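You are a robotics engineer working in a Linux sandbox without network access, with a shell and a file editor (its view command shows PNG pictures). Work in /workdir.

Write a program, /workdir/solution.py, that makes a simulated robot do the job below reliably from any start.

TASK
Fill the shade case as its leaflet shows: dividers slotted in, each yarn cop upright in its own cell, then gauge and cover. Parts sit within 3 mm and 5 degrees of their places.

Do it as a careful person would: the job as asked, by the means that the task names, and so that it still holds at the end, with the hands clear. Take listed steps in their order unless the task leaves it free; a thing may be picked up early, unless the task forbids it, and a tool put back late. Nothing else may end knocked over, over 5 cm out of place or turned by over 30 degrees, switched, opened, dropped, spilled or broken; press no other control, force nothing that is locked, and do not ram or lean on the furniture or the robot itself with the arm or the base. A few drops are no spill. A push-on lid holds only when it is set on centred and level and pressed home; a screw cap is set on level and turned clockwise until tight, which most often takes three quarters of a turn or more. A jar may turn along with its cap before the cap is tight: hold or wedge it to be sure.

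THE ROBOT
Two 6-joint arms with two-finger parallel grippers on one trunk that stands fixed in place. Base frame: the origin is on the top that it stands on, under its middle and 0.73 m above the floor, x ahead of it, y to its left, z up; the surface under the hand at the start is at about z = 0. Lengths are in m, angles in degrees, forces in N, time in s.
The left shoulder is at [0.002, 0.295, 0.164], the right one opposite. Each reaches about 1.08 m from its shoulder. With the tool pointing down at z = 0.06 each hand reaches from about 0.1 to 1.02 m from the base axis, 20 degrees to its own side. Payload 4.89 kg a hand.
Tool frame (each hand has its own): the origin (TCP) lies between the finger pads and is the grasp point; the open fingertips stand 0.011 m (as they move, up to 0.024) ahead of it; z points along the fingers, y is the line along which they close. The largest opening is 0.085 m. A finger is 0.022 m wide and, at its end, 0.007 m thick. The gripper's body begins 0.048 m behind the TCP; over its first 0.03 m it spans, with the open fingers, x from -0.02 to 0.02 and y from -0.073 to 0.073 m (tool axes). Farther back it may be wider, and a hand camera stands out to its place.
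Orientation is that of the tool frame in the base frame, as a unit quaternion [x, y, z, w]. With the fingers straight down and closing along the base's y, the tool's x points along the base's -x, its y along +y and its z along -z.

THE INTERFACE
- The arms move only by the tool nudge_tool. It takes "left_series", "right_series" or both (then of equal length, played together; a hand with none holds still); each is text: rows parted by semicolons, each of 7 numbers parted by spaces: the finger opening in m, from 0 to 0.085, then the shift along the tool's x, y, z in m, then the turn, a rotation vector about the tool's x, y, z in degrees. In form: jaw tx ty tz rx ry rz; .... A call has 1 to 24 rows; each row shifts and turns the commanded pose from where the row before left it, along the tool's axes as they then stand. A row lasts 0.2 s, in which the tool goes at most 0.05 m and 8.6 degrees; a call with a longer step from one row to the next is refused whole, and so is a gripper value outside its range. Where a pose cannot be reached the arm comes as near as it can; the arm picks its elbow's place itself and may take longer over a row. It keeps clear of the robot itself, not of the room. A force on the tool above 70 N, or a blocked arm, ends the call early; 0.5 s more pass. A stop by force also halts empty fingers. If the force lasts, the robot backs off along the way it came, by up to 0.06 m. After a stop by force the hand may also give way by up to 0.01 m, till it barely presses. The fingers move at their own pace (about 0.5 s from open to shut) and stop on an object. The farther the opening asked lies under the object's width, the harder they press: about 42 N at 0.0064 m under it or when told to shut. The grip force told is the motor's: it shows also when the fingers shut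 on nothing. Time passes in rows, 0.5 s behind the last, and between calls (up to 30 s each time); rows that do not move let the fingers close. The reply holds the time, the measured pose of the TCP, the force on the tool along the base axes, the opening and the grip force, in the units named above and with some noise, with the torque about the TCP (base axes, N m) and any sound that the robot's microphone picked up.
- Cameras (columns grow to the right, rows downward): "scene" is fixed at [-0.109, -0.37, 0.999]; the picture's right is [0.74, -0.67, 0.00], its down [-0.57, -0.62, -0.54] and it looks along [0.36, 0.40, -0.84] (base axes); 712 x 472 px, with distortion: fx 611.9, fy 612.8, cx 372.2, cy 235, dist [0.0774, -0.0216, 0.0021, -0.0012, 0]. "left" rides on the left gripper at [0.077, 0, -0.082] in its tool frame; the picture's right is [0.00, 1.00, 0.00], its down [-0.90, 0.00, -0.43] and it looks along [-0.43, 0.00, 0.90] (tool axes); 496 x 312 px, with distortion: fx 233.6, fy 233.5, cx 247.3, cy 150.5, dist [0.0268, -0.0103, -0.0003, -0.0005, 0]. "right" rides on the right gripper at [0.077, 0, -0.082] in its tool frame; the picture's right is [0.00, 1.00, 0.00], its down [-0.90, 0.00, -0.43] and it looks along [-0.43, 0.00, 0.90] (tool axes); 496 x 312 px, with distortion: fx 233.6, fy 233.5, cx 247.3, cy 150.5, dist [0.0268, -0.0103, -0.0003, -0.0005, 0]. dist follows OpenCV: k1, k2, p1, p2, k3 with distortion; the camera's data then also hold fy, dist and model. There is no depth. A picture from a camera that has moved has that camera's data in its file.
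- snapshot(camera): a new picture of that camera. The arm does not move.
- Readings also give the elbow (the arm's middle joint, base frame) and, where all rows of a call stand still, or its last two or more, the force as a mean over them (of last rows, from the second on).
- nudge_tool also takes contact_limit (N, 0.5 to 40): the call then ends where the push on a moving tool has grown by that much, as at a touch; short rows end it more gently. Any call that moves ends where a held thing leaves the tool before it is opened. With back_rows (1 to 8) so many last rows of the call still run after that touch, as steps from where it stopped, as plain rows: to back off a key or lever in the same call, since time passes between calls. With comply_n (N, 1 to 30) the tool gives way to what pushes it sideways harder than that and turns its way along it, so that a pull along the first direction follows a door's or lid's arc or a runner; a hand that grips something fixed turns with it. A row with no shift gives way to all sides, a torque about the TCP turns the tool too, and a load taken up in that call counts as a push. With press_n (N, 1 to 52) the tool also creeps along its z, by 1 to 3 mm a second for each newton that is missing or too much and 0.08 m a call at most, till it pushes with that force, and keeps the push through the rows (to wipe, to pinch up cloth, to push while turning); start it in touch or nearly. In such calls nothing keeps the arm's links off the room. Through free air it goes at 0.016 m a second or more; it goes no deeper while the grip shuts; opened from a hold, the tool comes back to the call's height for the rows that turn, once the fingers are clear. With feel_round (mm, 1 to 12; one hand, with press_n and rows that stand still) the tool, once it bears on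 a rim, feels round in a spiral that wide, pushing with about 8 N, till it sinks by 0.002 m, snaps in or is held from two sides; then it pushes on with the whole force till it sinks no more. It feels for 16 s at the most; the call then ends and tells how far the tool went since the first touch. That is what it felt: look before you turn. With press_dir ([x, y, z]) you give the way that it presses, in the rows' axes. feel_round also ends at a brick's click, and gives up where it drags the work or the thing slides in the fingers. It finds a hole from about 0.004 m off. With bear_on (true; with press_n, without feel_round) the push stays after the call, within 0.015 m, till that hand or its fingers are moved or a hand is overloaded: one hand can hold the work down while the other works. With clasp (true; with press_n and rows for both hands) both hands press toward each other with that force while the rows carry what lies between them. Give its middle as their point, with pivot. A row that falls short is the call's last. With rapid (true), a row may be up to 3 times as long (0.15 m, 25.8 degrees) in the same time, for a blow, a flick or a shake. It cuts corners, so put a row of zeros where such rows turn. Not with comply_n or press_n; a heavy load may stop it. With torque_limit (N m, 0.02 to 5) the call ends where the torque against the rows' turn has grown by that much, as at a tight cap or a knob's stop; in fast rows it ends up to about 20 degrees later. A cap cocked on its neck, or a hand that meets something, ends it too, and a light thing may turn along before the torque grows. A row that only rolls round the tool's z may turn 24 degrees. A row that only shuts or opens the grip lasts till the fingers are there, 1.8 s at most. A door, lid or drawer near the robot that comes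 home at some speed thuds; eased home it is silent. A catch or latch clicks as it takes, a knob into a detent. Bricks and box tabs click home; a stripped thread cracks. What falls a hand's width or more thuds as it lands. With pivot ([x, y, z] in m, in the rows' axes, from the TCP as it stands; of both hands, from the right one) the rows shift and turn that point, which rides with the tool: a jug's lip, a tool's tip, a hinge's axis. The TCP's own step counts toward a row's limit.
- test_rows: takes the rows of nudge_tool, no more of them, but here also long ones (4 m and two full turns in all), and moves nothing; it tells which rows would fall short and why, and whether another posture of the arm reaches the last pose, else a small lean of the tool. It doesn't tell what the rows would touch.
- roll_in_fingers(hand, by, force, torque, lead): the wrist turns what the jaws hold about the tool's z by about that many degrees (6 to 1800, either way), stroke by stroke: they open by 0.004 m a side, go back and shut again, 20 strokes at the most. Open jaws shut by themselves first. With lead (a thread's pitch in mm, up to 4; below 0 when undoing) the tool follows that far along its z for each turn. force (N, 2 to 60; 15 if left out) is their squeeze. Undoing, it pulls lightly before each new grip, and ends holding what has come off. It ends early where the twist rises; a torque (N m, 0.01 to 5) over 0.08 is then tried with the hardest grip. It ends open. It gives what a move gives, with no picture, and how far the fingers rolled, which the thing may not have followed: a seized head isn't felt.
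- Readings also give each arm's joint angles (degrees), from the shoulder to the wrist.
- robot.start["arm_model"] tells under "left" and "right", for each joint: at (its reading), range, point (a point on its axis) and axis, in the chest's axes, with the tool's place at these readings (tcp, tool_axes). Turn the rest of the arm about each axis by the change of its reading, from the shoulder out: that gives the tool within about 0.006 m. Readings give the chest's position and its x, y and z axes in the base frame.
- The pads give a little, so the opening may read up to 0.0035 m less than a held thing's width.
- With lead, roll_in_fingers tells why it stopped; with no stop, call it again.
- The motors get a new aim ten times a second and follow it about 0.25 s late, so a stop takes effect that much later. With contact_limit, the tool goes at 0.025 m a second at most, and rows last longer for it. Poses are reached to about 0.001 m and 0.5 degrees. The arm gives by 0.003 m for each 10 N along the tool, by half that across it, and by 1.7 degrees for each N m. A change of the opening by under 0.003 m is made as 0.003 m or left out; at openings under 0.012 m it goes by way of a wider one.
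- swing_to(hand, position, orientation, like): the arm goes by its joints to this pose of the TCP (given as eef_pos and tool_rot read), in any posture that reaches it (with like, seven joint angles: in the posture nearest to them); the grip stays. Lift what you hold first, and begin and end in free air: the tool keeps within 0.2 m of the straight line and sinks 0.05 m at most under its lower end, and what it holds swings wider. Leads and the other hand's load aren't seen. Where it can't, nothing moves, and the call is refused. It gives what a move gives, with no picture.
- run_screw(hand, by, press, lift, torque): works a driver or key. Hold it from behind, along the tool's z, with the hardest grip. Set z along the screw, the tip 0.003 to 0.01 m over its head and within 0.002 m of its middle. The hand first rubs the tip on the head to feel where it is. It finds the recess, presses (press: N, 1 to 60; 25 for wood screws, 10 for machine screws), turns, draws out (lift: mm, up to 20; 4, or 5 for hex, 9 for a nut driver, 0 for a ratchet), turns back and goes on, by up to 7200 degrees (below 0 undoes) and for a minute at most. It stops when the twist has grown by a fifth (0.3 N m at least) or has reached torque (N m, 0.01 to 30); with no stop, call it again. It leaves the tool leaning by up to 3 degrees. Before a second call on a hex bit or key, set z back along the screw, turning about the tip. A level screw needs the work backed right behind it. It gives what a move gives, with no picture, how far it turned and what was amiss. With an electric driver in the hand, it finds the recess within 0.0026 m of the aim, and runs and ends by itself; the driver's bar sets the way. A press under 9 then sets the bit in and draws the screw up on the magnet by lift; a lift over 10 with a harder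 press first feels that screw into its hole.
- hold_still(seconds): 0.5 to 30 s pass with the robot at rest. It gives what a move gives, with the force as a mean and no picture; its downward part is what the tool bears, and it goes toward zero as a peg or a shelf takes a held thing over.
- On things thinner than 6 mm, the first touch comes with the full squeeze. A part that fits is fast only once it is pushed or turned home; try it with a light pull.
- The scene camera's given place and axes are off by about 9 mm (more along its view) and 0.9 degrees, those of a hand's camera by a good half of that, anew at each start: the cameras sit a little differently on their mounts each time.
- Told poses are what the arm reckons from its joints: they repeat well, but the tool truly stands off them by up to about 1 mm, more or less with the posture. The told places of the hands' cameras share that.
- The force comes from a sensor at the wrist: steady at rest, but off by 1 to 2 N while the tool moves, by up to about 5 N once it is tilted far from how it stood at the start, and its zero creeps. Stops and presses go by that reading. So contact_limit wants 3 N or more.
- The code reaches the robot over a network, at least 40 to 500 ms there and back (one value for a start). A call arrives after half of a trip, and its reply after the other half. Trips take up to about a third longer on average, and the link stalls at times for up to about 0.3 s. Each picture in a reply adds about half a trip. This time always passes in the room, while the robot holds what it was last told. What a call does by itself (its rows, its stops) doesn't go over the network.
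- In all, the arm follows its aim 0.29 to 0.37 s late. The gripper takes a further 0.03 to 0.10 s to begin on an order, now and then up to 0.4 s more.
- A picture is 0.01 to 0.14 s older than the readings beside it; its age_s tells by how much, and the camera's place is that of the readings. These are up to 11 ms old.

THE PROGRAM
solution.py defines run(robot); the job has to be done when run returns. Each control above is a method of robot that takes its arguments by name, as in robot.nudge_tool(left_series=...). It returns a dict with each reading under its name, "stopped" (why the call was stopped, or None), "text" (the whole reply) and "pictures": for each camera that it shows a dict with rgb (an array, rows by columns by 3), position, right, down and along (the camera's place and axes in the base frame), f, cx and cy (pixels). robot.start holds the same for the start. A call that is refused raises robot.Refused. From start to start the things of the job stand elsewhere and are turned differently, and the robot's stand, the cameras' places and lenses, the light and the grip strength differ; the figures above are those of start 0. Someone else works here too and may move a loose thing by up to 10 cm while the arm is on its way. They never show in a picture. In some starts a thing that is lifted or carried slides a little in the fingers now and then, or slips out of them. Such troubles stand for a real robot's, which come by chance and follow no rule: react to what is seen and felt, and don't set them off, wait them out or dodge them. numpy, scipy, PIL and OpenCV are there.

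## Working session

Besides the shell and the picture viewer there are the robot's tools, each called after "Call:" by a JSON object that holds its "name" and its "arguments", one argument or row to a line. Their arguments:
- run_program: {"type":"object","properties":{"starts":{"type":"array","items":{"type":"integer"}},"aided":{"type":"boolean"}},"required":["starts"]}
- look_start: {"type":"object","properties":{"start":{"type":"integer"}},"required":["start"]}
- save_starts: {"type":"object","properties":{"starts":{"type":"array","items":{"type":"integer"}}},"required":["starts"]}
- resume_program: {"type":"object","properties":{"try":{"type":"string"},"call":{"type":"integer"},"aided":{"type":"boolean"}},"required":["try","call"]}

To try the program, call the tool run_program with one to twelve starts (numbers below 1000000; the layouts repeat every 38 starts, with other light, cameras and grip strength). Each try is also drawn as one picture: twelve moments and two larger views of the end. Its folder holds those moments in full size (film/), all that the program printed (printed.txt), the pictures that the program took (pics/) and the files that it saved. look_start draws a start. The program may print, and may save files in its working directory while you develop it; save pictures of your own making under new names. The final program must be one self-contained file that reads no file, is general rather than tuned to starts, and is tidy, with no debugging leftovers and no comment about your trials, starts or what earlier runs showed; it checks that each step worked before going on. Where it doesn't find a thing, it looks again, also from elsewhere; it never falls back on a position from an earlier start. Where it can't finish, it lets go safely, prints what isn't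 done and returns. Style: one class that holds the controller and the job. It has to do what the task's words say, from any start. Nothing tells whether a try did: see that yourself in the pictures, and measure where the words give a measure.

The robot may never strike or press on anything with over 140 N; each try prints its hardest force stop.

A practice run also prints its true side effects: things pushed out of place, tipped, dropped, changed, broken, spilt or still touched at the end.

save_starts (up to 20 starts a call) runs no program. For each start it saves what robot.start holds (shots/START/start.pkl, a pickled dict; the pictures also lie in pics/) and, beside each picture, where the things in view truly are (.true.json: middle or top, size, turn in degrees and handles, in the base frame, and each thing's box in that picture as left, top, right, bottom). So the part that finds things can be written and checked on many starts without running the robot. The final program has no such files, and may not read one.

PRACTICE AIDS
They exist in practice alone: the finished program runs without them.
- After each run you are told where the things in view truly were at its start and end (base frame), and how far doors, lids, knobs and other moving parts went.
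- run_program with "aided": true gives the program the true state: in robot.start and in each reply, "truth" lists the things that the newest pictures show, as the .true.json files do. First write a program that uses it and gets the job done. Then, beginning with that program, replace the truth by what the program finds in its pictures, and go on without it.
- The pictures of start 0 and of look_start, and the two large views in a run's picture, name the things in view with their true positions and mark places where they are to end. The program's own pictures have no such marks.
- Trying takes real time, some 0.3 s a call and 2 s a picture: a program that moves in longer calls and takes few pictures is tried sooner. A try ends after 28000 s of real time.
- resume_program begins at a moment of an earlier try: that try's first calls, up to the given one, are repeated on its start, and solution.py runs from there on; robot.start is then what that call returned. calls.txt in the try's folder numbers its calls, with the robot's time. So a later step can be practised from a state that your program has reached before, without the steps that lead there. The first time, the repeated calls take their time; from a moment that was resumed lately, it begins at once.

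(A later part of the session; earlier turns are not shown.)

```bash
cd /workdir; cat src/00_head.py src/50_motion.py
```

```text
"""Fills the shade case: long dividers, short dividers, twelve yarn cops, gauge, cover."""
from types import SimpleNamespace as Record

import cv2
import numpy as np
from scipy.ndimage import black_tophat, uniform_filter1d
from scipy.spatial.transform import Rotation

X, Y, Z = np.eye(3)
HANDS = ("right", "left")

# The arm. The left one is the mirror image of the right one.
ARM_BASE = np.array([0.06, -0.42, 0.164])
UPPER_ARM, FOREARM, ARM_OFFSET, WRIST_LINK, HAND_LENGTH = 0.425, 0.392, 0.134, 0.1, 0.242
JOINT_LOW = np.radians([-165, -90, 12, -60, 25, -170])
JOINT_HIGH = np.radians([165, 105, 158, 265, 155, 170])
JOINT_WEIGHTS = np.array([3, 3, 3, 1.5, 1.5, 1])
RESTS = np.radians([(*joints, 90, 0) for joints in ((0, -35, 115, 80), (-25, -35, 115, 80), (0, -40, 100, 105),
                                                    (-25, -40, 100, 105), (25, -15, 80, 65), (55, 0, 55, 35), (80, 0, 50, 20))])
CAMERA_AT = np.array([0.077, 0.0, -0.0815])
OPEN = 0.085
WRIST_MARGIN, ELBOW_MARGIN, BASE_MARGIN = 0.04, 0.028, 0.008
POST = np.array([[0, 0, 0.02, 0.055], [0, 0, 0.07, 0.055], [0.03, 0, 0.12, 0.035]]
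                + [[-0.02 - 0.16 * k, 0, 0.1 + 0.7 * k, 0.03] for k in np.linspace(0, 1, 20)])

# Heights over the table, and the parts' sizes along their own axes (z is up as they are to stand).
MAT, CASE_FLOOR, GAUGE_FLOOR, RIM, CLEAR = 0.009, 0.017, 0.0315, 0.0488, 0.105
SIZE = {"long": (0.201, 0.004, 0.03), "short": (0.151, 0.004, 0.03), "gauge": (0.07, 0.005, 0.046),
        "cop": (0.036, 0.036, 0.069), "cover": (0.222, 0.188, 0.106)}

# The bench in the case's frame (the middle of the cells, on the table): middle, lean about y, size.
FIXTURES = [((0, 0, -0.5), 0, (3, 3, 1)),                      # table
            ((0.12, 0, 0), 0, (0.58, 0.86, 2 * MAT)),          # mat
            ((0, -1.11, 0), 0, (3, 1, 3)),                     # side wall
            ((0.91, 0, 0), 0, (1, 3, 3)),                      # back wall
            ((0.367, 0, 0.112), 30, (0.16, 0.425, 0.33)),      # leaflet
            ((-0.007, 0, 0), 0, (0.22, 0.27, 2 * CASE_FLOOR)), # the case's plinth, then its walls
            ((0.0773, 0, 0), 0, (0.0085, 0.213, 2 * RIM)), ((-0.0853, 0, 0), 0, (0.0246, 0.213, 2 * RIM)),
            ((-0.008, 0.1023, 0), 0, (0.179, 0.0086, 2 * RIM)), ((-0.008, -0.1023, 0), 0, (0.179, 0.0086, 2 * RIM))]
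ROWS, COLUMNS, GAUGE_SLOT = (0.05, 0.0, -0.05), (0.075, 0.025, -0.025, -0.075), -0.0846

# Where the cameras look from: offsets from the case, and spots in the case's frame with an offset from each.
CASE_VIEWS = np.array([(0.1, 0.1, 0.2), (-0.1, 0.12, 0.2), (-0.08, -0.14, 0.18), (0.1, -0.12, 0.2), (0, 0, 0.2)])
CASE_PANS = (0, 18, -18, 18, -22)
BENCH = np.array([-0.33, 0.3, -0.64, 0.6])
BENCH_VIEWS = {"right": [(0.15, -0.02, (-0.1, 0, 0.33)), (0.1, -0.2, (-0.02, 0.12, 0.28)), (0.1, -0.36, (-0.08, 0.02, 0.33)),
                         (-0.12, -0.42, (0.18, 0.06, 0.3)), (-0.05, -0.25, (0.03, -0.03, 0.32)),
                         (-0.18, -0.2, (0.14, 0.05, 0.31)), (-0.17, 0.03, (0.1, 0, 0.33))],
               "left": [(-0.06, 0.29, (0.17, 0.04, 0.24)), (-0.06, 0.29, (-0.12, -0.1, 0.24)), (0.11, 0.32, (-0.06, 0.06, 0.36)),
                        (0.12, 0.12, (-0.08, 0.06, 0.33))]}

# The leaflet's order, row by row from the back left, with each yarn's tones against the mat (see tones).
YARNS = {"red": (-0.76, 0.96, 0.41), "pink": (-0.11, 0.38, -0.08), "orange": (-0.48, 0.49, 1.0),
         "yellow": (-0.37, 0.06, 1.16), "green": (-0.71, -0.63, 0.23), "teal": (-0.53, -1.06, -0.65),
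         "blue": (-0.83, -0.3, -0.87), "purple": (-0.5, 0.45, -0.64), "white": (0.16, -0.04, -0.11),
         "grey": (-0.29, -0.05, -0.14), "brown": (-0.79, 0.28, 0.3), "black": (-1.06, -0.02, -0.13)}
TIP_TONES = (0.2, 0.03, 0.13)
BACKGROUNDS = {"mat": (0, 0, 0), "shade": (-0.4, 0.02, 0.05), "table": (0.12, 0.04, 0.11), "wood": (-0.15, 0.08, 0.3),
               "case": (-0.35, 0.17, 0.1)}


class Unfinished(Exception):
    """The job cannot be carried on."""


class ShadeCaseJob:
    """Drives the two arms, keeps track of the parts on the bench and fills the case."""

    def __init__(self, robot):
        self.robot = robot
        self.state = robot.start
        self.random = np.random.default_rng(0)
        self.aim = {hand: self.measured(hand) for hand in HANDS}
        self.jaw = {hand: OPEN for hand in HANDS}
        self.held = {hand: None for hand in HANDS}
        self.rest = {hand: None for hand in HANDS}
        self.mount = {hand: np.eye(4) for hand in HANDS}
        self.case = None
        self.parts = parts_in_order()
        self.racks = []
        self.trued = False
        self.barred = {hand: [np.full(3, np.inf)] for hand in HANDS}

    # ------------------------------------------------------------ moving

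    def measured(self, hand):
        return frame(self.state[hand + "_eef_pos"], Rotation.from_quat(self.state[hand + "_tool_rot"]).as_matrix())

    def joints(self, hand):
        return np.radians(np.delete(self.state[hand + "_joint angles"], 2))

    def opening(self, hand):
        return self.state[hand + "_width"]

    def send(self, hand, poses, still=0, **options):
        """Plays poses as rows, then stands still for some rows; tells whether all of them ran."""
        poses = np.concatenate([poses, np.repeat(poses[-1:], still, 0)])
        for rows in np.array_split(poses, -(-len(poses) // 24)):
            steps = np.hstack(difference(np.concatenate([self.aim[hand][None], rows[:-1]]), rows))
            text = "; ".join(" ".join(f"{value:.6f}" for value in (self.jaw[hand], *step)) for step in steps)
            try:
                self.state = self.robot.nudge_tool(**{hand + "_series": text}, **options)
            except self.robot.Refused:
                return False
            ended = self.state["stopped"] or not close(rows[-1], self.measured(hand), 0.008, 4)
            self.aim[hand], self.rest[hand] = self.measured(hand) if ended else rows[-1], None
            if ended:
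                self.barred[hand] += [] if self.state["stopped"] else [wrist_of(rows[-1])]
                return False
        return True

    def straight(self, hand, goal, step=0.025, **options):
        shift, rotation = difference(self.aim[hand], goal)
        count = int(max(np.linalg.norm(shift) / step, np.linalg.norm(rotation) / 6)) + 1
        return self.send(hand, between(self.aim[hand], goal, np.arange(1, count + 1) / count), **options)

    def position(self, hand, goal):
        """Takes the tool, in free air, to a pose as exactly as it goes."""
        for _ in range(3):
            if not self.straight(hand, goal, still=1):
                return False
            shift, rotation = difference(goal, self.measured(hand))
            if np.abs(shift).max() < 0.0005 and np.abs(rotation).max() < 0.3:
                break
            self.aim[hand] = self.measured(hand)
        return True

    def set_jaw(self, hand, opening):
        self.jaw[hand] = opening
        if not self.send(hand, self.aim[hand][None], still=1):
            self.send(hand, self.aim[hand][None], still=3)

    def travel(self, hand, goal):
        """Takes the arm to these joint angles by a way that is clear of everything; tells whether it got there."""
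        corners = None if np.isnan(goal).any() else self.route(hand, goal)
        if corners is None:
            return False
        legs = []
        for way in map(joint_line, corners, corners[1:]):
            poses = arm_shape(hand, way)[0]
            shift, rotation = difference(poses[:-1], poses[1:])
            rows = np.r_[0, np.cumsum(np.maximum(np.linalg.norm(shift, axis=1) / 0.045, np.linalg.norm(rotation, axis=1) / 8))]
            marks = np.interp(np.linspace(0, rows[-1] + 2, int(rows[-1]) + 4)[1:], [0, 1.5, rows[-1] + 1.0, rows[-1] + 2],
                              [0, min(0.5, rows[-1] / 3), max(rows[-1] - 0.2, rows[-1] / 2), rows[-1]])
            legs.append(np.stack([np.interp(marks, rows, angles) for angles in way.T], 1))
        self.aim[hand] = self.measured(hand)
        return self.send(hand, arm_shape(hand, np.concatenate(legs))[0], still=2)

    def route(self, hand, goal):
        """The corners, as joint angles, of a way from here to the goal that keeps clear of everything, or None."""
        ends, load = np.stack([self.joints(hand), goal]), self.held[hand]
        spheres = hand_spheres(max(self.opening(hand), self.jaw[hand]))
        spheres = np.r_[spheres, carried(load.grip, hull(load.kind))] if load else spheres
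        solids, other = self.solids(load), self.other_arm(hand)

        def margins(joints):
            moving, room = self.clearance(hand, joints, spheres, solids)
            return np.stack([room, gap_between(moving, other) - 0.012, underside(moving) - CLEAR + 0.01], 1)

        def free(joints):
            gone = np.linalg.norm(arm_shape(hand, joints)[0][:, :3, 3] - end_poses[:, None, :3, 3], axis=-1)
            needed = np.minimum((at_ends[:, None] + gone[..., None] * [0.1, 0.1, 0.5]).min(0), 0.015) - 0.004
            return (margins(joints) > needed).all(1)

        def reaches(a, b):
            return free(joint_line(a, b)[::5]).all() and free(joint_line(a, b)).all()

        def grow(tree, towards):
            branch = min(tree, key=lambda branch: np.linalg.norm((branch[-1] - towards) * JOINT_WEIGHTS))
            line = joint_line(branch[-1], towards)
            blocked = next((k for k in range(0, len(line), 6) if not free(line[k:k + 6]).all()), None)
            if blocked != 0:
                tree.append(branch + [towards if blocked is None else line[blocked - 2]])
            return blocked is None

        end_poses, at_ends = arm_shape(hand, ends)[0], margins(ends)
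        raised = [joints_for(hand, frame(height * Z) @ end_poses) for height in (0.03, 0.07, 0.15)]
        for detour in [[]] + [[pair[side]] for pair in raised[:2] for side in (0, 1)] + [list(pair) for pair in raised]:
            corners = [ends[0], *detour, ends[1]]
            if np.isfinite(corners).all() and all(map(reaches, corners, corners[1:])):
                return corners
        trees = [[ends[0]]], [[ends[1]]]
        for count in range(400):
            near, far = trees[count % 2], trees[1 - count % 2]
            swing, size = self.random.normal(0, 0.35, 6), len(near)
            swing[3:] += [swing[1] + swing[2], 0, 0]
            middle = ends[0] + (ends[1] - ends[0]) * self.random.uniform(0, 1, 6)
            swing += (RESTS[0] - middle) * self.random.uniform(0, 0.5) * [0, 1, 1, 1, 1, 0]
            grow(near, np.clip(middle + swing, JOINT_LOW, JOINT_HIGH))
            if len(near) > size and grow(far, near[-1][-1]):
                rest, corners = trees[0][-1] + trees[1][-1][-2::-1], [ends[0]]
                while len(rest) > 1:
                    rest = rest[next(k for k in range(len(rest) - 1, 0, -1) if k == 1 or reaches(rest[0], rest[k])):]
                    corners.append(rest[0])
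                return corners
        return None

    def body(self, hand, joints=None):
        """The spheres that fill an arm and its hand, as they stand or at other joint angles."""
        tool, links = arm_shape(hand, self.joints(hand) if joints is None else joints)
        return np.concatenate([links, carried(tool, hand_spheres(self.opening(hand)))])

    def other_arm(self, hand, joints=None):
        """The spheres of the other arm, and of what it holds, that this one has to keep clear of."""
        other = other_hand(hand)
        spheres, load = self.body(other, joints), joints is None and self.held[other]
        spheres[:8, 3] += BASE_MARGIN
        return np.r_[spheres, carried(self.measured(other) @ load.grip, hull(load.kind))] if load else spheres

    @staticmethod
    def clearance(hand, joints, spheres, solids):
        """For rows of joint angles: the spheres that move, and how far they stay from the solids, the post and the arm itself."""
        tool, links = arm_shape(hand, joints)
        moving = np.concatenate([links[:, 8:], carried(tool, spheres)], 1)
        own = gap_between(moving[:, 20:], links[:, :16]) - 0.027
        room = distance_to(solids, moving[..., :3]) - moving[..., 3]
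        room[:, 21:23] -= WRIST_MARGIN
        elbow = gap_between(links[:, 19:20], POST) - ELBOW_MARGIN
        return moving, np.min([own, elbow, gap_between(moving, POST) - 0.003, room.min(1)], 0)

    def solids(self, ignore=None):
        """Everything on and round the bench that the arms have to keep clear of."""
        if self.case is None:
            return [solid(frame((0.5, 0, 0)), (2, 2, 0.24)), solid(frame((0.5, -1.02, 0)), (2, 1, 2)),
                    solid(frame((1.2, 0, 0)), (1, 2, 2)), solid(frame((0.68, 0, 0)), (0.3, 0.7, 0.6))]
        loose = [shape for part in self.parts if part.pose is not None and part is not ignore
                 for shape in shapes(part.kind, part.pose, 0.006 * part.done)]
        return fixtures(self.case) + self.racks + loose

    def rests(self, hand):
        """The places where an arm can wait, as indices into RESTS; the one where it is comes first."""
        free = self.clearance(hand, RESTS, hand_spheres(OPEN), self.solids())[1] > 0.015
        return sorted(np.flatnonzero(free), key=lambda index: index != self.rest[hand])

    def park(self, hand, rest=None):
        """Takes an arm out of the way; tells whether it got there."""
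        for index in self.rests(hand) if rest is None else [rest]:
            if self.rest[hand] == index or self.travel(hand, RESTS[index]):
                self.rest[hand] = index
                return True
        return False

    def go(self, hand, pose, rest):
        """Travels to a tool pose, with the other arm waiting at that rest."""
        other = other_hand(hand)
        return ((self.park(other, rest) or (not self.held[hand] and self.park(hand) and self.park(other, rest)))
                and self.travel(hand, joints_for(hand, pose)))

    # ------------------------------------------------------------ looking

    def snap(self, hand):
        """A picture from a hand's camera, with all that is needed to measure in it."""
        picture = self.robot.snapshot(camera=hand)["pictures"][hand]
        axes = Rotation.from_matrix(np.transpose([picture[name] for name in ("right", "down", "along")])).as_matrix()
        tool = self.measured(hand)
        view = Record(rgb=np.asarray(picture["rgb"]), told=frame(tool[:3, 3] + tool[:3, :3] @ CAMERA_AT, axes), tool=tool,
                      focal=np.array([picture["f"], picture.get("fy", picture["f"])]),
                      centre=np.array([picture["cx"], picture["cy"]]), dist=np.array(picture.get("dist", [0.0] * 5)),
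                      robot=np.concatenate([POST] + [self.body(side) for side in HANDS]))
        view.pose = view.told @ self.mount[hand]
        prepare(view, self.case, self.solids()[2:] if self.case is not None else ())
        return view

    def look(self, hand, target, offset, pan=0):
        """A picture with target pan degrees from its middle, from as near to target + offset as can be, or None."""
        self.park(other_hand(hand))
        self.jaw[hand] = OPEN
        distance, wanted = np.linalg.norm(offset), -unit(np.asarray(offset, float))
        sights = unit(wanted + np.r_[np.zeros((1, 3)), self.random.normal(0, 0.22, (40, 3))])
        sights, rolls = np.repeat(sights, 18, 0), np.tile(np.arange(0, 360, 20), len(sights))
        flat = unit(np.cross(sights, turn(Z, rolls) @ X))
        axes = np.stack([np.cross(flat, sights), flat, sights], -1) @ turn(X, pan) @ turn(Y, 30)
        joints = joints_for(hand, frame(target - distance * sights - axes @ CAMERA_AT, axes))
        cost = 4 * np.arccos(np.clip(sights @ wanted, -1, 1)) + 0.5 * np.arccos(np.clip(-axes[:, 2, 2], -1, 1)) \
            + 0.3 * np.abs(joints - self.joints(hand)).max(1)
        order = np.array([index for index in np.argsort(cost) if np.isfinite(cost[index])][:300], int)
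        if not len(order):
            return None
        moving, room = self.clearance(hand, joints[order], hand_spheres(OPEN), self.solids())
        lines = target - np.linspace(0.1, 0.8, 8)[:, None] * distance * sights[order][:, None]
        lines = np.concatenate([lines, np.full(lines.shape[:2] + (1,), 0.02)], -1)
        other = self.other_arm(hand)
        good = np.min([gap_between(lines, arm_shape(hand, joints[order])[1][:, :28]), gap_between(lines, other), room - 0.012,
                       gap_between(moving, other) - 0.025, underside(moving) - CLEAR], 0) > 0
        for index in order[good][:3]:
            if self.travel(hand, joints[index]):
                return self.snap(hand)
        return None

    def looks(self, hand, sights):
        """The pictures that can be had of these sights, each given as for look."""
        return [view for view in (self.look(hand, *sight) for sight in sights) if view]

    def either_looks(self, sights, swap=False):
        """The same, each picture by the nearer hand or else by the other one; swap turns that order round."""
        views = []
        for target, offset in sights:
            first = HANDS[int(target[1] > 0.15) ^ swap]
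            views += self.looks(first, [(target, offset)]) or self.looks(other_hand(first), [(target, offset)])
        return views
```

```bash
cd /workdir; cat src/70_track.py; cat dev/ld.py dev/t_plan.py dev/tail.py
```

```text
    # ------------------------------------------------------------ keeping track of the parts

    def calibrate(self):
        """Finds the case and, on it, how each camera truly sits on its hand."""
        for attempt in range(6):
            view = self.look("right", np.array([0.35, 0.0, 0.03]) + self.random.normal(0, 0.04, 3) * [1, 1, 0] * (attempt > 0),
                             (-0.05, -0.05, 0.45))
            self.case = find_case(view) if view else None
            if self.case is not None:
                break
        else:
            raise Unfinished("the case was not found")
        for hand in HANDS[::-1]:
            fits = []
            for attempt in range(3):
                offsets = CASE_VIEWS @ turn(Z, 50 * attempt) * [1, 1 if hand == "right" else -1, 1]
                views = self.looks(hand, [(self.case[:3, 3] + 0.03 * Z, *sight) for sight in zip(offsets, CASE_PANS)])
                fits += [fit_case_and_mount(views, self.case @ level_shift(self.random.normal(0, [0.003, 0.003, 0, 0.01])),
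                                            nudged(self.random.normal(0, [0.003] * 3 + [0.005] * 3)))
                         for _ in range(30 * (len(views) > 3))]
                share, case, mount = max(fits, key=lambda fit: fit[0], default=(0, None, None))
                if share > 0.68:
                    break
            if share < 0.55:
                raise Unfinished(f"the {hand} camera could not be calibrated")
            self.case, self.mount[hand] = case, mount

    def survey(self):
        """Looks over the whole bench and finds all the parts."""
        views = []
        for hand in HANDS:
            views += self.looks(hand, [(self.case[:3, 3] + (x, y, 0.03), offset) for x, y, offset in BENCH_VIEWS[hand]])
        self.identify(views, np.repeat(self.case[:2, 3], 2) + BENCH)
        self.find_missing()

    def find_missing(self):
        """Looks, from more and more places, for the parts whose places are not known."""
        for attempt in range(8):
            missing = [part for part in self.parts if part.pose is None]
            if not missing:
                return
            if missing[0].last is not None and attempt < 5:
                spots, reach = [missing[0].last[:3, 3] * [1, 1, 0]] * 3, 0.14 + 0.04 * attempt
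            else:
                spots = grid(*np.linspace(BENCH[::2], BENCH[1::2], 7)[1::2].T, [0]) + self.case[:3, 3]
                reach = 0.2
            views = self.either_looks([(spot + self.random.normal(0, 0.015 * min(attempt, 3), 3) * [1, 1, 0] + 0.03 * Z,
                                        turn(Z, 120 * number + 70 * attempt) @ (0.11, 0, 0.25 + 0.02 * min(attempt, 3)))
                                       for number, spot in enumerate(spots)], attempt % 3 == 2)
            if views:
                area = np.stack([np.min(spots, 0)[:2] - reach, np.max(spots, 0)[:2] + reach], 1).ravel()
                self.identify(views, area, attempt > 0)
                for part in missing:
                    if part.pose is None and part.kind != "cop" and (attempt > 1 or not part.racked):
                        self.find_fallen(views, part, area + [-0.15, 0.15] * 2)
        missing = [part.name for part in self.parts if part.pose is None]
        if missing:
            raise Unfinished("not found: " + ", ".join(missing))

    def identify(self, views, area, thorough=False):
        """Searches an area in the pictures for the parts whose places are not known."""
        def missing(kind):
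            return [part for part in self.parts if part.kind == kind and part.pose is None and (part.racked or kind == "cop")]

        def accept(part, fit):
            if fit.tried > 25 and distance_to(self.solids()[5:], fit.pose[:3, 3]) > (0.012 if part.kind == "cop" else 0.002):
                flipped = part.kind != "cop" and fit.pose[:3, 0] @ (Y if part.last is None else part.last[:3, 0]) < 0
                pose = fit.pose @ HALF_TURN if flipped else fit.pose
                part.pose = settled(part.kind, self.case, pose) if part.kind == "cop" else pose
                part.last = part.pose if part.last is None else part.last

        for part in missing("cover"):
            fit = fit_part(views, part, find_cover(views, area, self.solids()[2:]), LEVEL, self.solids()[2:])
            if fit.share > 0.55:
                accept(part, fit)
        if missing("long") + missing("short"):
            for kind, pose in find_dividers(views, area, self.solids()[2:] + [solid(self.case, (0.19, 0.22, 0.09))]):
                fit = fit_part(views, Record(kind=kind, fallen=False), pose, LEVEL, self.solids()[2:])
                if fit.share > 0.6 and missing(kind):
                    accept(missing(kind)[0], fit)
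        for kind, anyhow in [("cop", False), ("gauge", False)] + [("cop", True)] * thorough:
            found = [candidate for part in missing(kind) for candidate in self.candidates(views, part, area, anyhow)]
            for mark, part, fit in sorted(found, key=lambda candidate: -candidate[0]):
                if part.pose is None and mark > LEAST[kind][2] and fit.share > LEAST[kind][1]:
                    accept(part, fit)

    def find_fallen(self, views, part, area):
        """Searches an area for a plate or the cover in any pose, then makes sure of it with pictures from all round."""
        def search(pictures, within):
            for other in self.parts:
                if other.pose is not None and other.colour in LOOK_ALIKES[part.colour]:
                    for view in pictures:
                        paint_out(view, part.colour, other)
            return fit_fallen(pictures, part, within, solids)

        part.fallen, solids, tried = True, self.solids()[2:], [np.full(3, np.inf)]
        for rough in search(views, area):
            spot = rough.pose[:3, 3]
            if rough.mark < 0.15 or len(tried) > 2 or np.linalg.norm(spot - tried, axis=1).min() < 0.05:
                continue
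            tried.append(spot)
            offset = np.array([0.13, 0, 0.28 if part.kind == "cover" else 0.19]) @ turn(Z, self.random.uniform(0, 60))
            near = self.either_looks([(spot, turn(Z, yaw) @ offset) for yaw in range(0, 360, 60)])
            if len(near) > 2:
                fit = search(near, np.repeat(spot[:2], 2) + np.multiply([-1, 1, -1, 1], SIZE[part.kind][0] / 2 + 0.07))[0]
                pose, clear = (fit.pose, 1) if part.kind == "cover" else right_way_up(near, part, fit.pose, solids)
                if fit.mark > 0.22 and (clear > 0.06 or part.kind == "gauge"):
                    part.pose = pose
                    return
        part.fallen = False

    def candidates(self, views, part, area, anyhow):
        """Where a cop or the gauge may be, as (mark, part, fit): at rest on the bench, or anyhow if asked or in the case."""
        solids = self.solids()[2:]
        for height in (0.03, 0.06, 0.09) if anyhow else (0.032,):
            for spot in colour_spots(views, part, height, area, solids, 2 if anyhow else 5):
                near = [shape for shape in solids[3:] if distance_to([shape], spot) < 0.035]
                options = [] if anyhow else list(poses_at_rest(views, part, self.case, spot, near))
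                in_case = part.kind == "cop" and not part.racked and ground(self.case, spot) == CASE_FLOOR
                if anyhow or in_case:
                    options += poses_anyhow(views, part, spot, near)
                for score, pose, spread in options:
                    if score > max(LEAST[part.kind][0], max(option[0] for option in options) - 0.12):
                        fit = fit_part(views, part, pose, spread, solids)
                        if in_case or self.fits_shade(views, part, fit.pose):
                            yield score * fit.share, part, fit

    @staticmethod
    def fits_shade(views, part, pose):
        """Tells white, grey and black apart, which differ in lightness alone, on the bench."""
        low, high = {"white": (0.1, 9), "grey": (-0.6, 0.1), "black": (-9, -0.6)}.get(part.colour, (None, None))
        return low is None or low < lightness(views, pose) < high

    def confirm(self, views, part):
        """Measures a part anew where it is thought to be; tells whether it is there."""
        solids = self.solids(part)[2:]
        propped, lying = 0.05 < abs(part.pose[2, 2]) < 0.99, bool(part.kind == "cop" and part.pose[2, 2] < 0.99)
        spread = [0.004, 0.004, 0.003, 0.1, 0.1, 0.1] if propped else [0.004, 0.004, 0.0003, 0.002, 0.002, 0.06]
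        fit = fit_part(views, part, part.pose, spread, solids, rounds=WIDE_SEARCH)
        changes = frame(np.outer([-0.012, 0.012], X)) if part.kind in PLATES else [frame(axes=turn(X, 180))] * lying
        for other in [fit_part(views, part, fit.pose @ change, spread, solids, rounds=WIDE_SEARCH) for change in changes]:
            fit = other if other.share > fit.share + 0.2 else fit
        there = fit.tried > 15 and fit.share > 0.45
        if there and part.kind == "cop" and (fit.tried < 35 or fit.share < 0.9):
            there = scores(views, part, fit.pose[None], solids)[0][0] > 0.2
        if there:
            part.pose = part.last = fit.pose
        return there

    def loose_near(self, centre, reach):
        """The cops and the cover that stand loose within that reach of a point."""
        return [part for part in self.parts if part.kind not in PLATES and part.pose is not None and not part.done
                and distance_to(shapes(part.kind, part.pose), centre) < reach]

    def check_around(self, view, centre):
        """Forgets the places of the loose things near a point that the picture shows to be gone."""
        for part in self.loose_near(centre, 0.18):
            solids = self.solids(part)[2:]
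            if part.kind == "cop":
                score, worth = scores([view], part, part.pose[None], solids)
                gone = worth[0] > 0.7 and score[0] < 0.08
            else:
                fit = fit_part([view], part, part.pose, LEVEL, solids)
                gone = fit.tried > 20 and fit.share < 0.2
            if gone:
                part.pose = None

    def case_in(self, views, solids=()):
        """The case's pose as these pictures show it, which takes out the arm's small errors in that posture."""
        solids = self.solids()[len(FIXTURES):] + list(solids)
        values, met, _ = fit_edges(views, lambda view, pose: case_edges(view, pose, solids),
                                   lambda values, view: (self.case @ level_shift(values), view.pose),
                                   [0.001, 0.001, 0.0002, 0.004], ((0, 3), (0, 2), (0, 1.5)))
        return self.case @ level_shift(values) if met > 30 else self.case

    def verify(self, part):
        """Looks at a divider, the gauge or the cover at its place, and marks it as done if it is all the way down."""
        across = part.pose[:3, 1] * np.sign(part.pose[:3, 1] @ (-1, -1, 0))
        spread = [0.003] * 3 + [0.02] * 3 if part.kind == "cover" else [0.001, 0.0005, 0.004, 0.002, 0.03, 0.003]
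        views = []
        for side in (1, -1):
            views += self.either_looks([(part.pose[:3, 3], side * 0.12 * across + (0.26 if part.kind == "cover" else 0.19) * Z)])
            if views:
                home = self.case_in(views) @ part.home
                fit = fit_part(views, part, part.pose, spread, self.solids(part)[2:], home[:3, :3])
                there = fit.tried > 15 and fit.share > 0.45
                if there and fit.pose[2, 3] - home[2, 3] < 0.002 and fit.pose[2, 2] > np.cos(np.radians(2)):
                    part.done = True
                    return
        part.pose = fit.pose if views and there else None

    def measure_cops(self):
        """How far each cop stands from the middle of its cell: None without its tip in sight, and not done without its yarn."""
        views = self.looks("right", [(self.case[:3, 3] + 0.06 * Z, offset) for offset in CASE_VIEWS])
        if len(views) < 3:
            raise Unfinished("the case could not be looked over")
        self.case, offsets = self.case_in(views), {}
        for part in self.parts:
            if part.kind == "cop":
                home = self.case @ part.home
                fit = fit_part(views, part, home, [0.003, 0.003, 0.0002, 0.001, 0.001, 0.01], self.solids(part)[2:],
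                               rounds=((3, 3), (0, 2), (0, 1.5)))
                seen = fit.tried > 15 and fit.share > 0.5
                part.pose, offsets[part.name] = (fit.pose, (fit.pose - home)[:3, 3]) if seen else (home, None)
                part.done = seen or scores(views, part, home[None], self.solids(part)[2:])[0][0] > 0.15
        return offsets
from fake import *
def load(run,ns):
    """views and the job as it stood at the last of them"""
    D=[pickle.load(open(glob.glob(f'/workdir/runs/{run}')[0]+f'/v{n:03d}.pkl','rb')) for n in ns]
    j=ShadeCaseJob(Fake()); d=D[-1]; j.case=d['case']; j.racks=[Record(**r) for r in d['racks']]
    for p,q in zip(j.parts,d['parts']): p.__dict__.update(q)
    V=[Record(**d) for d in D]
    for v in V: prepare(v,j.case,j.solids()[2:] if j.case is not None else ())
    return j,V
def draw(v,pose,kind,col=(255,0,255),im=None):
    im=v.rgb.copy() if im is None else im
    pts=YARN if kind=='cop' else hull(kind)[:,:3]
    for p in project(v,apply(pose,pts)): cv2.circle(im,(int(round(p[0])),int(round(p[1]))),0,col,-1)
    return im
def show(run,ns,c=3,sc=1.0):
    tile([pickle.load(open(glob.glob(f'/workdir/runs/{run}')[0]+f'/v{n:03d}.pkl','rb'))['rgb'][::-1,::-1] for n in ns],c,sc,ns)
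if __name__=='__main__': show(sys.argv[1],list(eval(sys.argv[2])),int(sys.argv[3]) if len(sys.argv)>3 else 3,float(sys.argv[4]) if len(sys.argv)>4 else 1.0)
from fake import *
t0=time.time(); from collections import Counter; cnt=Counter()
S={**pickle.load(open('/tmp/id0.pkl','rb')),**pickle.load(open('/tmp/id1.pkl','rb'))}
for n in eval(sys.argv[1]):
    if n not in S: continue
    r=Fake(); j=ShadeCaseJob(r); j.case,poses=S[n]; out=[]
    for p,q in zip(j.parts,poses): p.pose=q
    for p in j.parts:
        if p.pose is None: p.pose=j.case@p.home; p.done=True; continue
        seq=[]; p0=p.pose
        for k in range(4):
            p.last=p.pose; pls=j.plan(p)
            if not pls: seq.append('NONE'); break
            for i,pl in enumerate(pls):
                h=pl.hand; pose=p.pose@pl.turned; w=way_in(p.kind,pose,pose@inverse(pl.grip)); j.jaw[h]=TAKE[p.kind]
                ok=j.go(h,w[0],pl.rest)
                if ok: break
            if p.kind not in('cop','cover'): j.racks+=rack(p.kind,p.pose)
            r.q[h]=joints_for(h,w[-1]); r.w[h]=j.jaw[h]=WIDTH[p.kind]; j.state=r.read(); j.held[h]=p; p.grip=pl.grip; p.pose=None; j.rest[h]=None
            for i2,q in enumerate(j.plan_put(h,p,True)):
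                t=q.target; w=way_out(p.kind,t,t@inverse(pl.grip)); ok2=j.go(h,w[0],q.rest)
                if ok2: break
            r.q[h]=joints_for(h,w[-1]); j.state=r.read(); j.held[h]=None; p.pose=t
            lean=np.degrees(np.arctan2(pl.grip[0,2],-pl.grip[2,2]))
            seq.append(f"{h[0]}{q.to[0]}{lean:.0f}/{pl.cost:.1f}"+(f'#{i}'*(i>0) if ok else '!go')+(f'##{i2}'*(i2>0) if ok2 else '!put')); cnt[h[0]+q.to]+=1
            if q.to=='home': break
        s=' '.join(seq)
        if 'NONE' in s or '!' in s or '#' in s or len(seq)>2 or (p.kind in('gauge','cover') and pl.cost>3): out.append(f"{p.name.split()[0]}({p0[0,3]:.2f},{p0[1,3]:.2f},{'lie' if p0[2,2]<.5 else 'up'}) {s}")
        p.pose=j.case@p.home; p.done=True
    if out: print(n,r.rows,out,flush=True)
print(cnt,time.time()-t0)


# ======================= dev only
import pickle, time, functools, os, traceback
np.set_printoptions(suppress=True, precision=1, linewidth=220)
_LOG = open('log.txt', 'w')
def log(*a): print(*a, file=_LOG, flush=True)
_fit_part = fit_part
LASTFIT = [None]; FITS = []
def fit_part(*a, **k):
    LASTFIT[0] = _fit_part(*a, **k); FITS.append(LASTFIT[0]); return LASTFIT[0]
FALLS = []; _fit_fallen = fit_fallen; _rwu = right_way_up
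def fit_fallen(*a):
    r = _fit_fallen(*a); FALLS.append(f'm{r[0].mark:.2f}'); return r
def right_way_up(*a):
    r = _rwu(*a); FALLS.append(f'c{r[1]:.2f}'); return r
def _lean(g): return np.degrees(np.arctan2(g[0, 2], -g[2, 2]))
class Spy:
    def __init__(s, robot): s.r = robot; s.Refused = robot.Refused; s.start = robot.start; s.n = 0; s.truth = []; s.clock = 0
    def __getattr__(s, name):
        def call(**k):
            s.n += 1
            try: r = getattr(s.r, name)(**k)
            except s.r.Refused as e: log('   REFUSED', str(e)[:200]); raise
            s.clock = r.get('clock', s.clock)
            if name == 'snapshot': s.truth = r.get('truth', [])
            t = r['text']
            if r['stopped'] and 'changed by as much' not in r['stopped']: log('   STOP', s.n, r['stopped'][:200])
            for line in t.split('\n'):
                if 'sound' in line.lower() or 'thud' in line.lower() or 'click' in line.lower(): log('   SOUND', s.n, line[:150])
            return r
        return call
class Dev(ShadeCaseJob):
    nview = 0; verbose = False
    def T(s): return f'[{s.robot.n} {s.robot.clock:.0f}s]'
    def err(s, part, pose):
        key = {'cop': f'{part.colour} yarn', 'long': 'long div', 'short': 'short div', 'gauge': 'gauge', 'cover': 'cover'}[part.kind]
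        c = [t for t in s.robot.truth if key in t['name']]
        if not c or pose is None: return ''
        t = min(c, key=lambda t: np.linalg.norm(pose[:3, 3] - t['centre']))
        return f"err{(pose[:3, 3] - t['centre']) * 1e3} tilt{t['tilt']}/{np.degrees(np.arccos(np.clip(pose[2, 2], -1, 1))):.0f}"
    def F(s): f = LASTFIT[0]; return f'sh{f.share:.2f}/{f.tried}'
    def snap(s, hand):
        v = super().snap(hand); s.nview += 1; v.n = s.nview
        d = {k: getattr(v, k) for k in ('rgb', 'told', 'tool', 'focal', 'centre', 'dist', 'robot', 'pose', 'n')}
        d.update(hand=hand, case=s.case, truth=s.robot.truth, parts=[vars(p).copy() for p in s.parts], racks=[vars(r) for r in s.racks], held=s.held[hand] and s.held[hand].name)
        pickle.dump(d, open(f'v{s.nview:03d}.pkl', 'wb')); return v
    def calibrate(s):
        super().calibrate(); log(s.T(), 'case', s.case[:3, 3] * 1e3, f'{np.degrees(s.case[1, 0]):.2f}', [np.r_[s.mount[h][:3, 3] * 1e3] for h in HANDS])
    def identify(s, views, area, *a):
        m = [p for p in s.parts if p.pose is None]; t = time.process_time(); super().identify(views, area, *a)
        log(s.T(), f'identify v{views[0].n}-{views[-1].n} cpu{time.process_time() - t:.0f}', 'missing:', [p.name for p in m if p.pose is None],
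            *([f'{p.name} {p.pose[:3, 3] * 1e3} z{p.pose[2, 2]:.2f}' for p in m if p.pose is not None] if len(m) < 6 else []))
    def plan(s, part, home=True):
        t = time.process_time(); p = super().plan(part, home)
        log(s.T(), 'PLAN', part.name, part.pose[:3, 3] * 1e3, [f'{q.hand} {q.to} {'w%.0f ' % (1e3 * wider(part.kind, q.grip)) * (q.to == 'pass')}lean{_lean(q.grip):.0f} cost{q.cost:.1f}' for q in p[:1]], f'cpu{time.process_time() - t:.1f}'); return p
    def send(s, hand, poses, still=0, **o):
        r = super().send(hand, poses, still, **o)
        if not r:
            import sys; f = sys._getframe(1); names = []
            while f and len(names) < 4:
                if f.f_code.co_name not in names: names.append(f.f_code.co_name)
                f = f.f_back
            if not {'set_down', 'level', 'stand_up', 'let_down'} & set(names[:3]) and not (o.get('contact_limit') == 3 and 'pick' in names[:3]):
                log('   SHORT', '<'.join(names), (s.state['stopped'] or '')[:60], 'left', (poses[-1] - s.measured(hand))[:3, 3] * 1e3, 'q', np.degrees(s.joints(hand)).round(), 'F', s.state[hand + '_wrist_force'])
        return r
    def travel(s, hand, goal):
        r = super().travel(hand, goal)
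        if not r: log('   travel failed', hand, s.T())
        return r
    def confirm(s, views, part):
        p = part.pose; FITS.clear(); r = super().confirm(views, part)
        LASTFIT[0] = max(FITS, key=lambda f: f.share)
        log(f'   confirm v{views[-1].n}', part.name, bool(r), s.F(), 'moved', (part.pose - p)[:3, 3] * 1e3, s.err(part, part.pose)); return r
    def check_around(s, view, centre):
        b = [p for p in s.parts if p.pose is not None]; super().check_around(view, centre)
        for p in b:
            if p.pose is None: log('   GONE', p.name)
    def pick(s, part, plan):
        r = super().pick(part, plan); log('   pick', r, r and f'w{s.opening(r) * 1e3:.1f} lean{_lean(part.grip):.0f}'); return r
    def measure_grip(s, view, part):
        g = part.grip; FITS.clear(); r = super().measure_grip(view, part); LASTFIT[0] = max(FITS, key=lambda f: f.share); n = inverse(view.tool) @ LASTFIT[0].pose
        n = part.grip; log(f'   grip v{view.n}', bool(r), s.F(), (n - g)[:3, 3] * 1e3, f'{_lean(n) - _lean(g):.1f}', s.err(part, view.tool @ part.grip)); return r
    def set_down(s, hand, way):
        r = super().set_down(hand, way); log('   down', bool(r), (s.measured(hand) - way[2])[:3, 3] * 1e3); return r
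    def slot_in(s, hand, part, target):
        n = s.robot.n; s.verbose = (part, target); r = super().slot_in(hand, part, target); s.verbose = False
        log('   slot', r, 'calls', s.robot.n - n, (s.measured(hand) @ part.grip - target)[:3, 3] * 1e3); return r
    def wrench(s, hand):
        w = super().wrench(hand)
        if s.verbose:
            import sys; L = sys._getframe(1).f_locals
            if 'place' in L and 'unloaded' in L and 'step' in L:
                f, t = (w - L['unloaded']).reshape(2, 3); m = L['mouth']; t = t + np.cross((s.measured(hand) - m)[:3, 3], f)
                sh, ro = difference(m, s.measured(hand) @ s.verbose[0].grip @ frame(-SIZE[s.verbose[0].kind][2] / 2 * Z) @ (np.eye(4) if s.verbose[0].grip[0, 0] > 0 else HALF_TURN))
                log('      .', L['place'] * 1e3, 'is', np.linalg.pinv(L['to_pose']) @ np.r_[sh, np.radians(ro)] * 1e3, 'load', np.r_[f @ m[:3, :3], t @ m[:3, :3]] @ L['to_pose'])
        return w
    def verify(s, part):
        super().verify(part); p = LASTFIT[0].pose
        log(f'   verify v{s.nview}', part.name, bool(part.done), s.F(), (p - s.case @ part.home)[:3, 3] * 1e3, s.err(part, p))
    def measure_cops(s):
        c = s.case; o = super().measure_cops()
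        log(s.T(), f'MEASURE v{s.nview} case', (s.case - c)[:2, 3] * 1e3, *[f'{k[:3]} ' + ('None' if v is None else f'{v[0] * 1e3:.1f},{v[1] * 1e3:.1f}') for k, v in o.items()]); return o
    def pinch(s, part, goal, yaw):
        r = super().pinch(part, goal, yaw); log('   pinch', part.name, yaw, bool(r)); return r
    def level(s, hand, part):
        g = part.grip; super().level(hand, part); log('   LEVEL', (part.grip - g)[:3, 3] * 1e3)
    def find_fallen(s, views, part, area):
        t = time.process_time(); super().find_fallen(views, part, area)
        log(s.T(), f'FALLEN v{views[0].n}-{s.nview}', part.name, FALLS, None if part.pose is None else part.pose[:3, 3] * 1e3, s.err(part, part.pose), f'cpu{time.process_time() - t:.0f}'); FALLS.clear()
    def hand_over(s, giver, part):
        r = super().hand_over(giver, part); log(s.T(), 'HANDOVER', giver, r); return r
    def holding(s, hand):
        p = s.held[hand]; r = super().holding(hand)
        if p and not r: log(s.T(), 'LOST', p.name, f'w{s.opening(hand) * 1e3:.1f} at', p.last[:3, 3] * 1e3)
        return r
SAVED = None
MAKE = lambda robot: Dev(Spy(robot))
def run(robot):
    j = MAKE(robot)
    if SAVED:
        import base64; d = pickle.loads(base64.b64decode(SAVED)); j.case, j.mount, j.racks = d['case'], d['mount'], [Record(**r) for r in d['racks']]
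        for p, q in zip(j.parts, d['parts']): p.__dict__.update({k: v for k, v in q.items() if k not in ('home', 'colour')})
        j.calibrate = j.survey = lambda: None
        for h in HANDS: j.jaw[h] = min(j.opening(h), OPEN)
        j.trued = d['skip']
    try: j.run()
    except Exception: log(traceback.format_exc()); print(traceback.format_exc()[-300:])
    if j.robot.truth and j.case is not None:
        T = {}
        for t, off in (((-0.26, -0.13, 0.05), (0.05, 0, 0.17)), ((-0.2, -0.2, 0.05), (0.05, 0.04, 0.17)), ((0, 0, 0.05), (0, 0, 0.3))):
            j.look('right', j.case[:3, 3] + t, off) or j.look('left', j.case[:3, 3] + t, off)
            T.update({(t['name'], tuple(np.round(t['centre'], 2)) if 'div' in t['name'] else 0): t for t in j.robot.truth})
        j.park('right'); j.park('left')
        L = [t for t in T.values() if 'long div' in t['name']]; S = [t for t in T.values() if 'short div' in t['name']]
        if L and S:
            C = frame(np.mean([t['centre'] for t in L + S], 0) * [1, 1, 0], j.case[:3, :3]); out = []
            for p in j.parts:
                key = {'cop': f'{p.colour} yarn', 'long': 'long div', 'short': 'short div', 'gauge': 'gauge', 'cover': 'cover'}[p.kind]
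                h = (C @ p.home)[:3, 3]; m = [t for t in T.values() if key in t['name']]
                t = min(m, key=lambda t: np.linalg.norm(h - t['centre'])) if m else None
                if t is None: out.append(p.name + ' unseen')
                elif p.kind in ('gauge', 'cover') or np.linalg.norm(h - t['centre']) > 0.0022 or t['tilt'] > 2:
                    out.append(f"{p.name} {(t['centre'] - h) * 1e3} tilt{t['tilt']} yaw{t['yaw']}")
            log('AUDIT', [(t['centre'], t['yaw']) for t in T.values() if 'case' in t['name']], (j.case - C)[:3, 3] * 1e3, f'{np.degrees(j.case[1, 0]):.2f}', *out)
    log(j.T(), 'END', [p.name for p in j.parts if not p.done])
```

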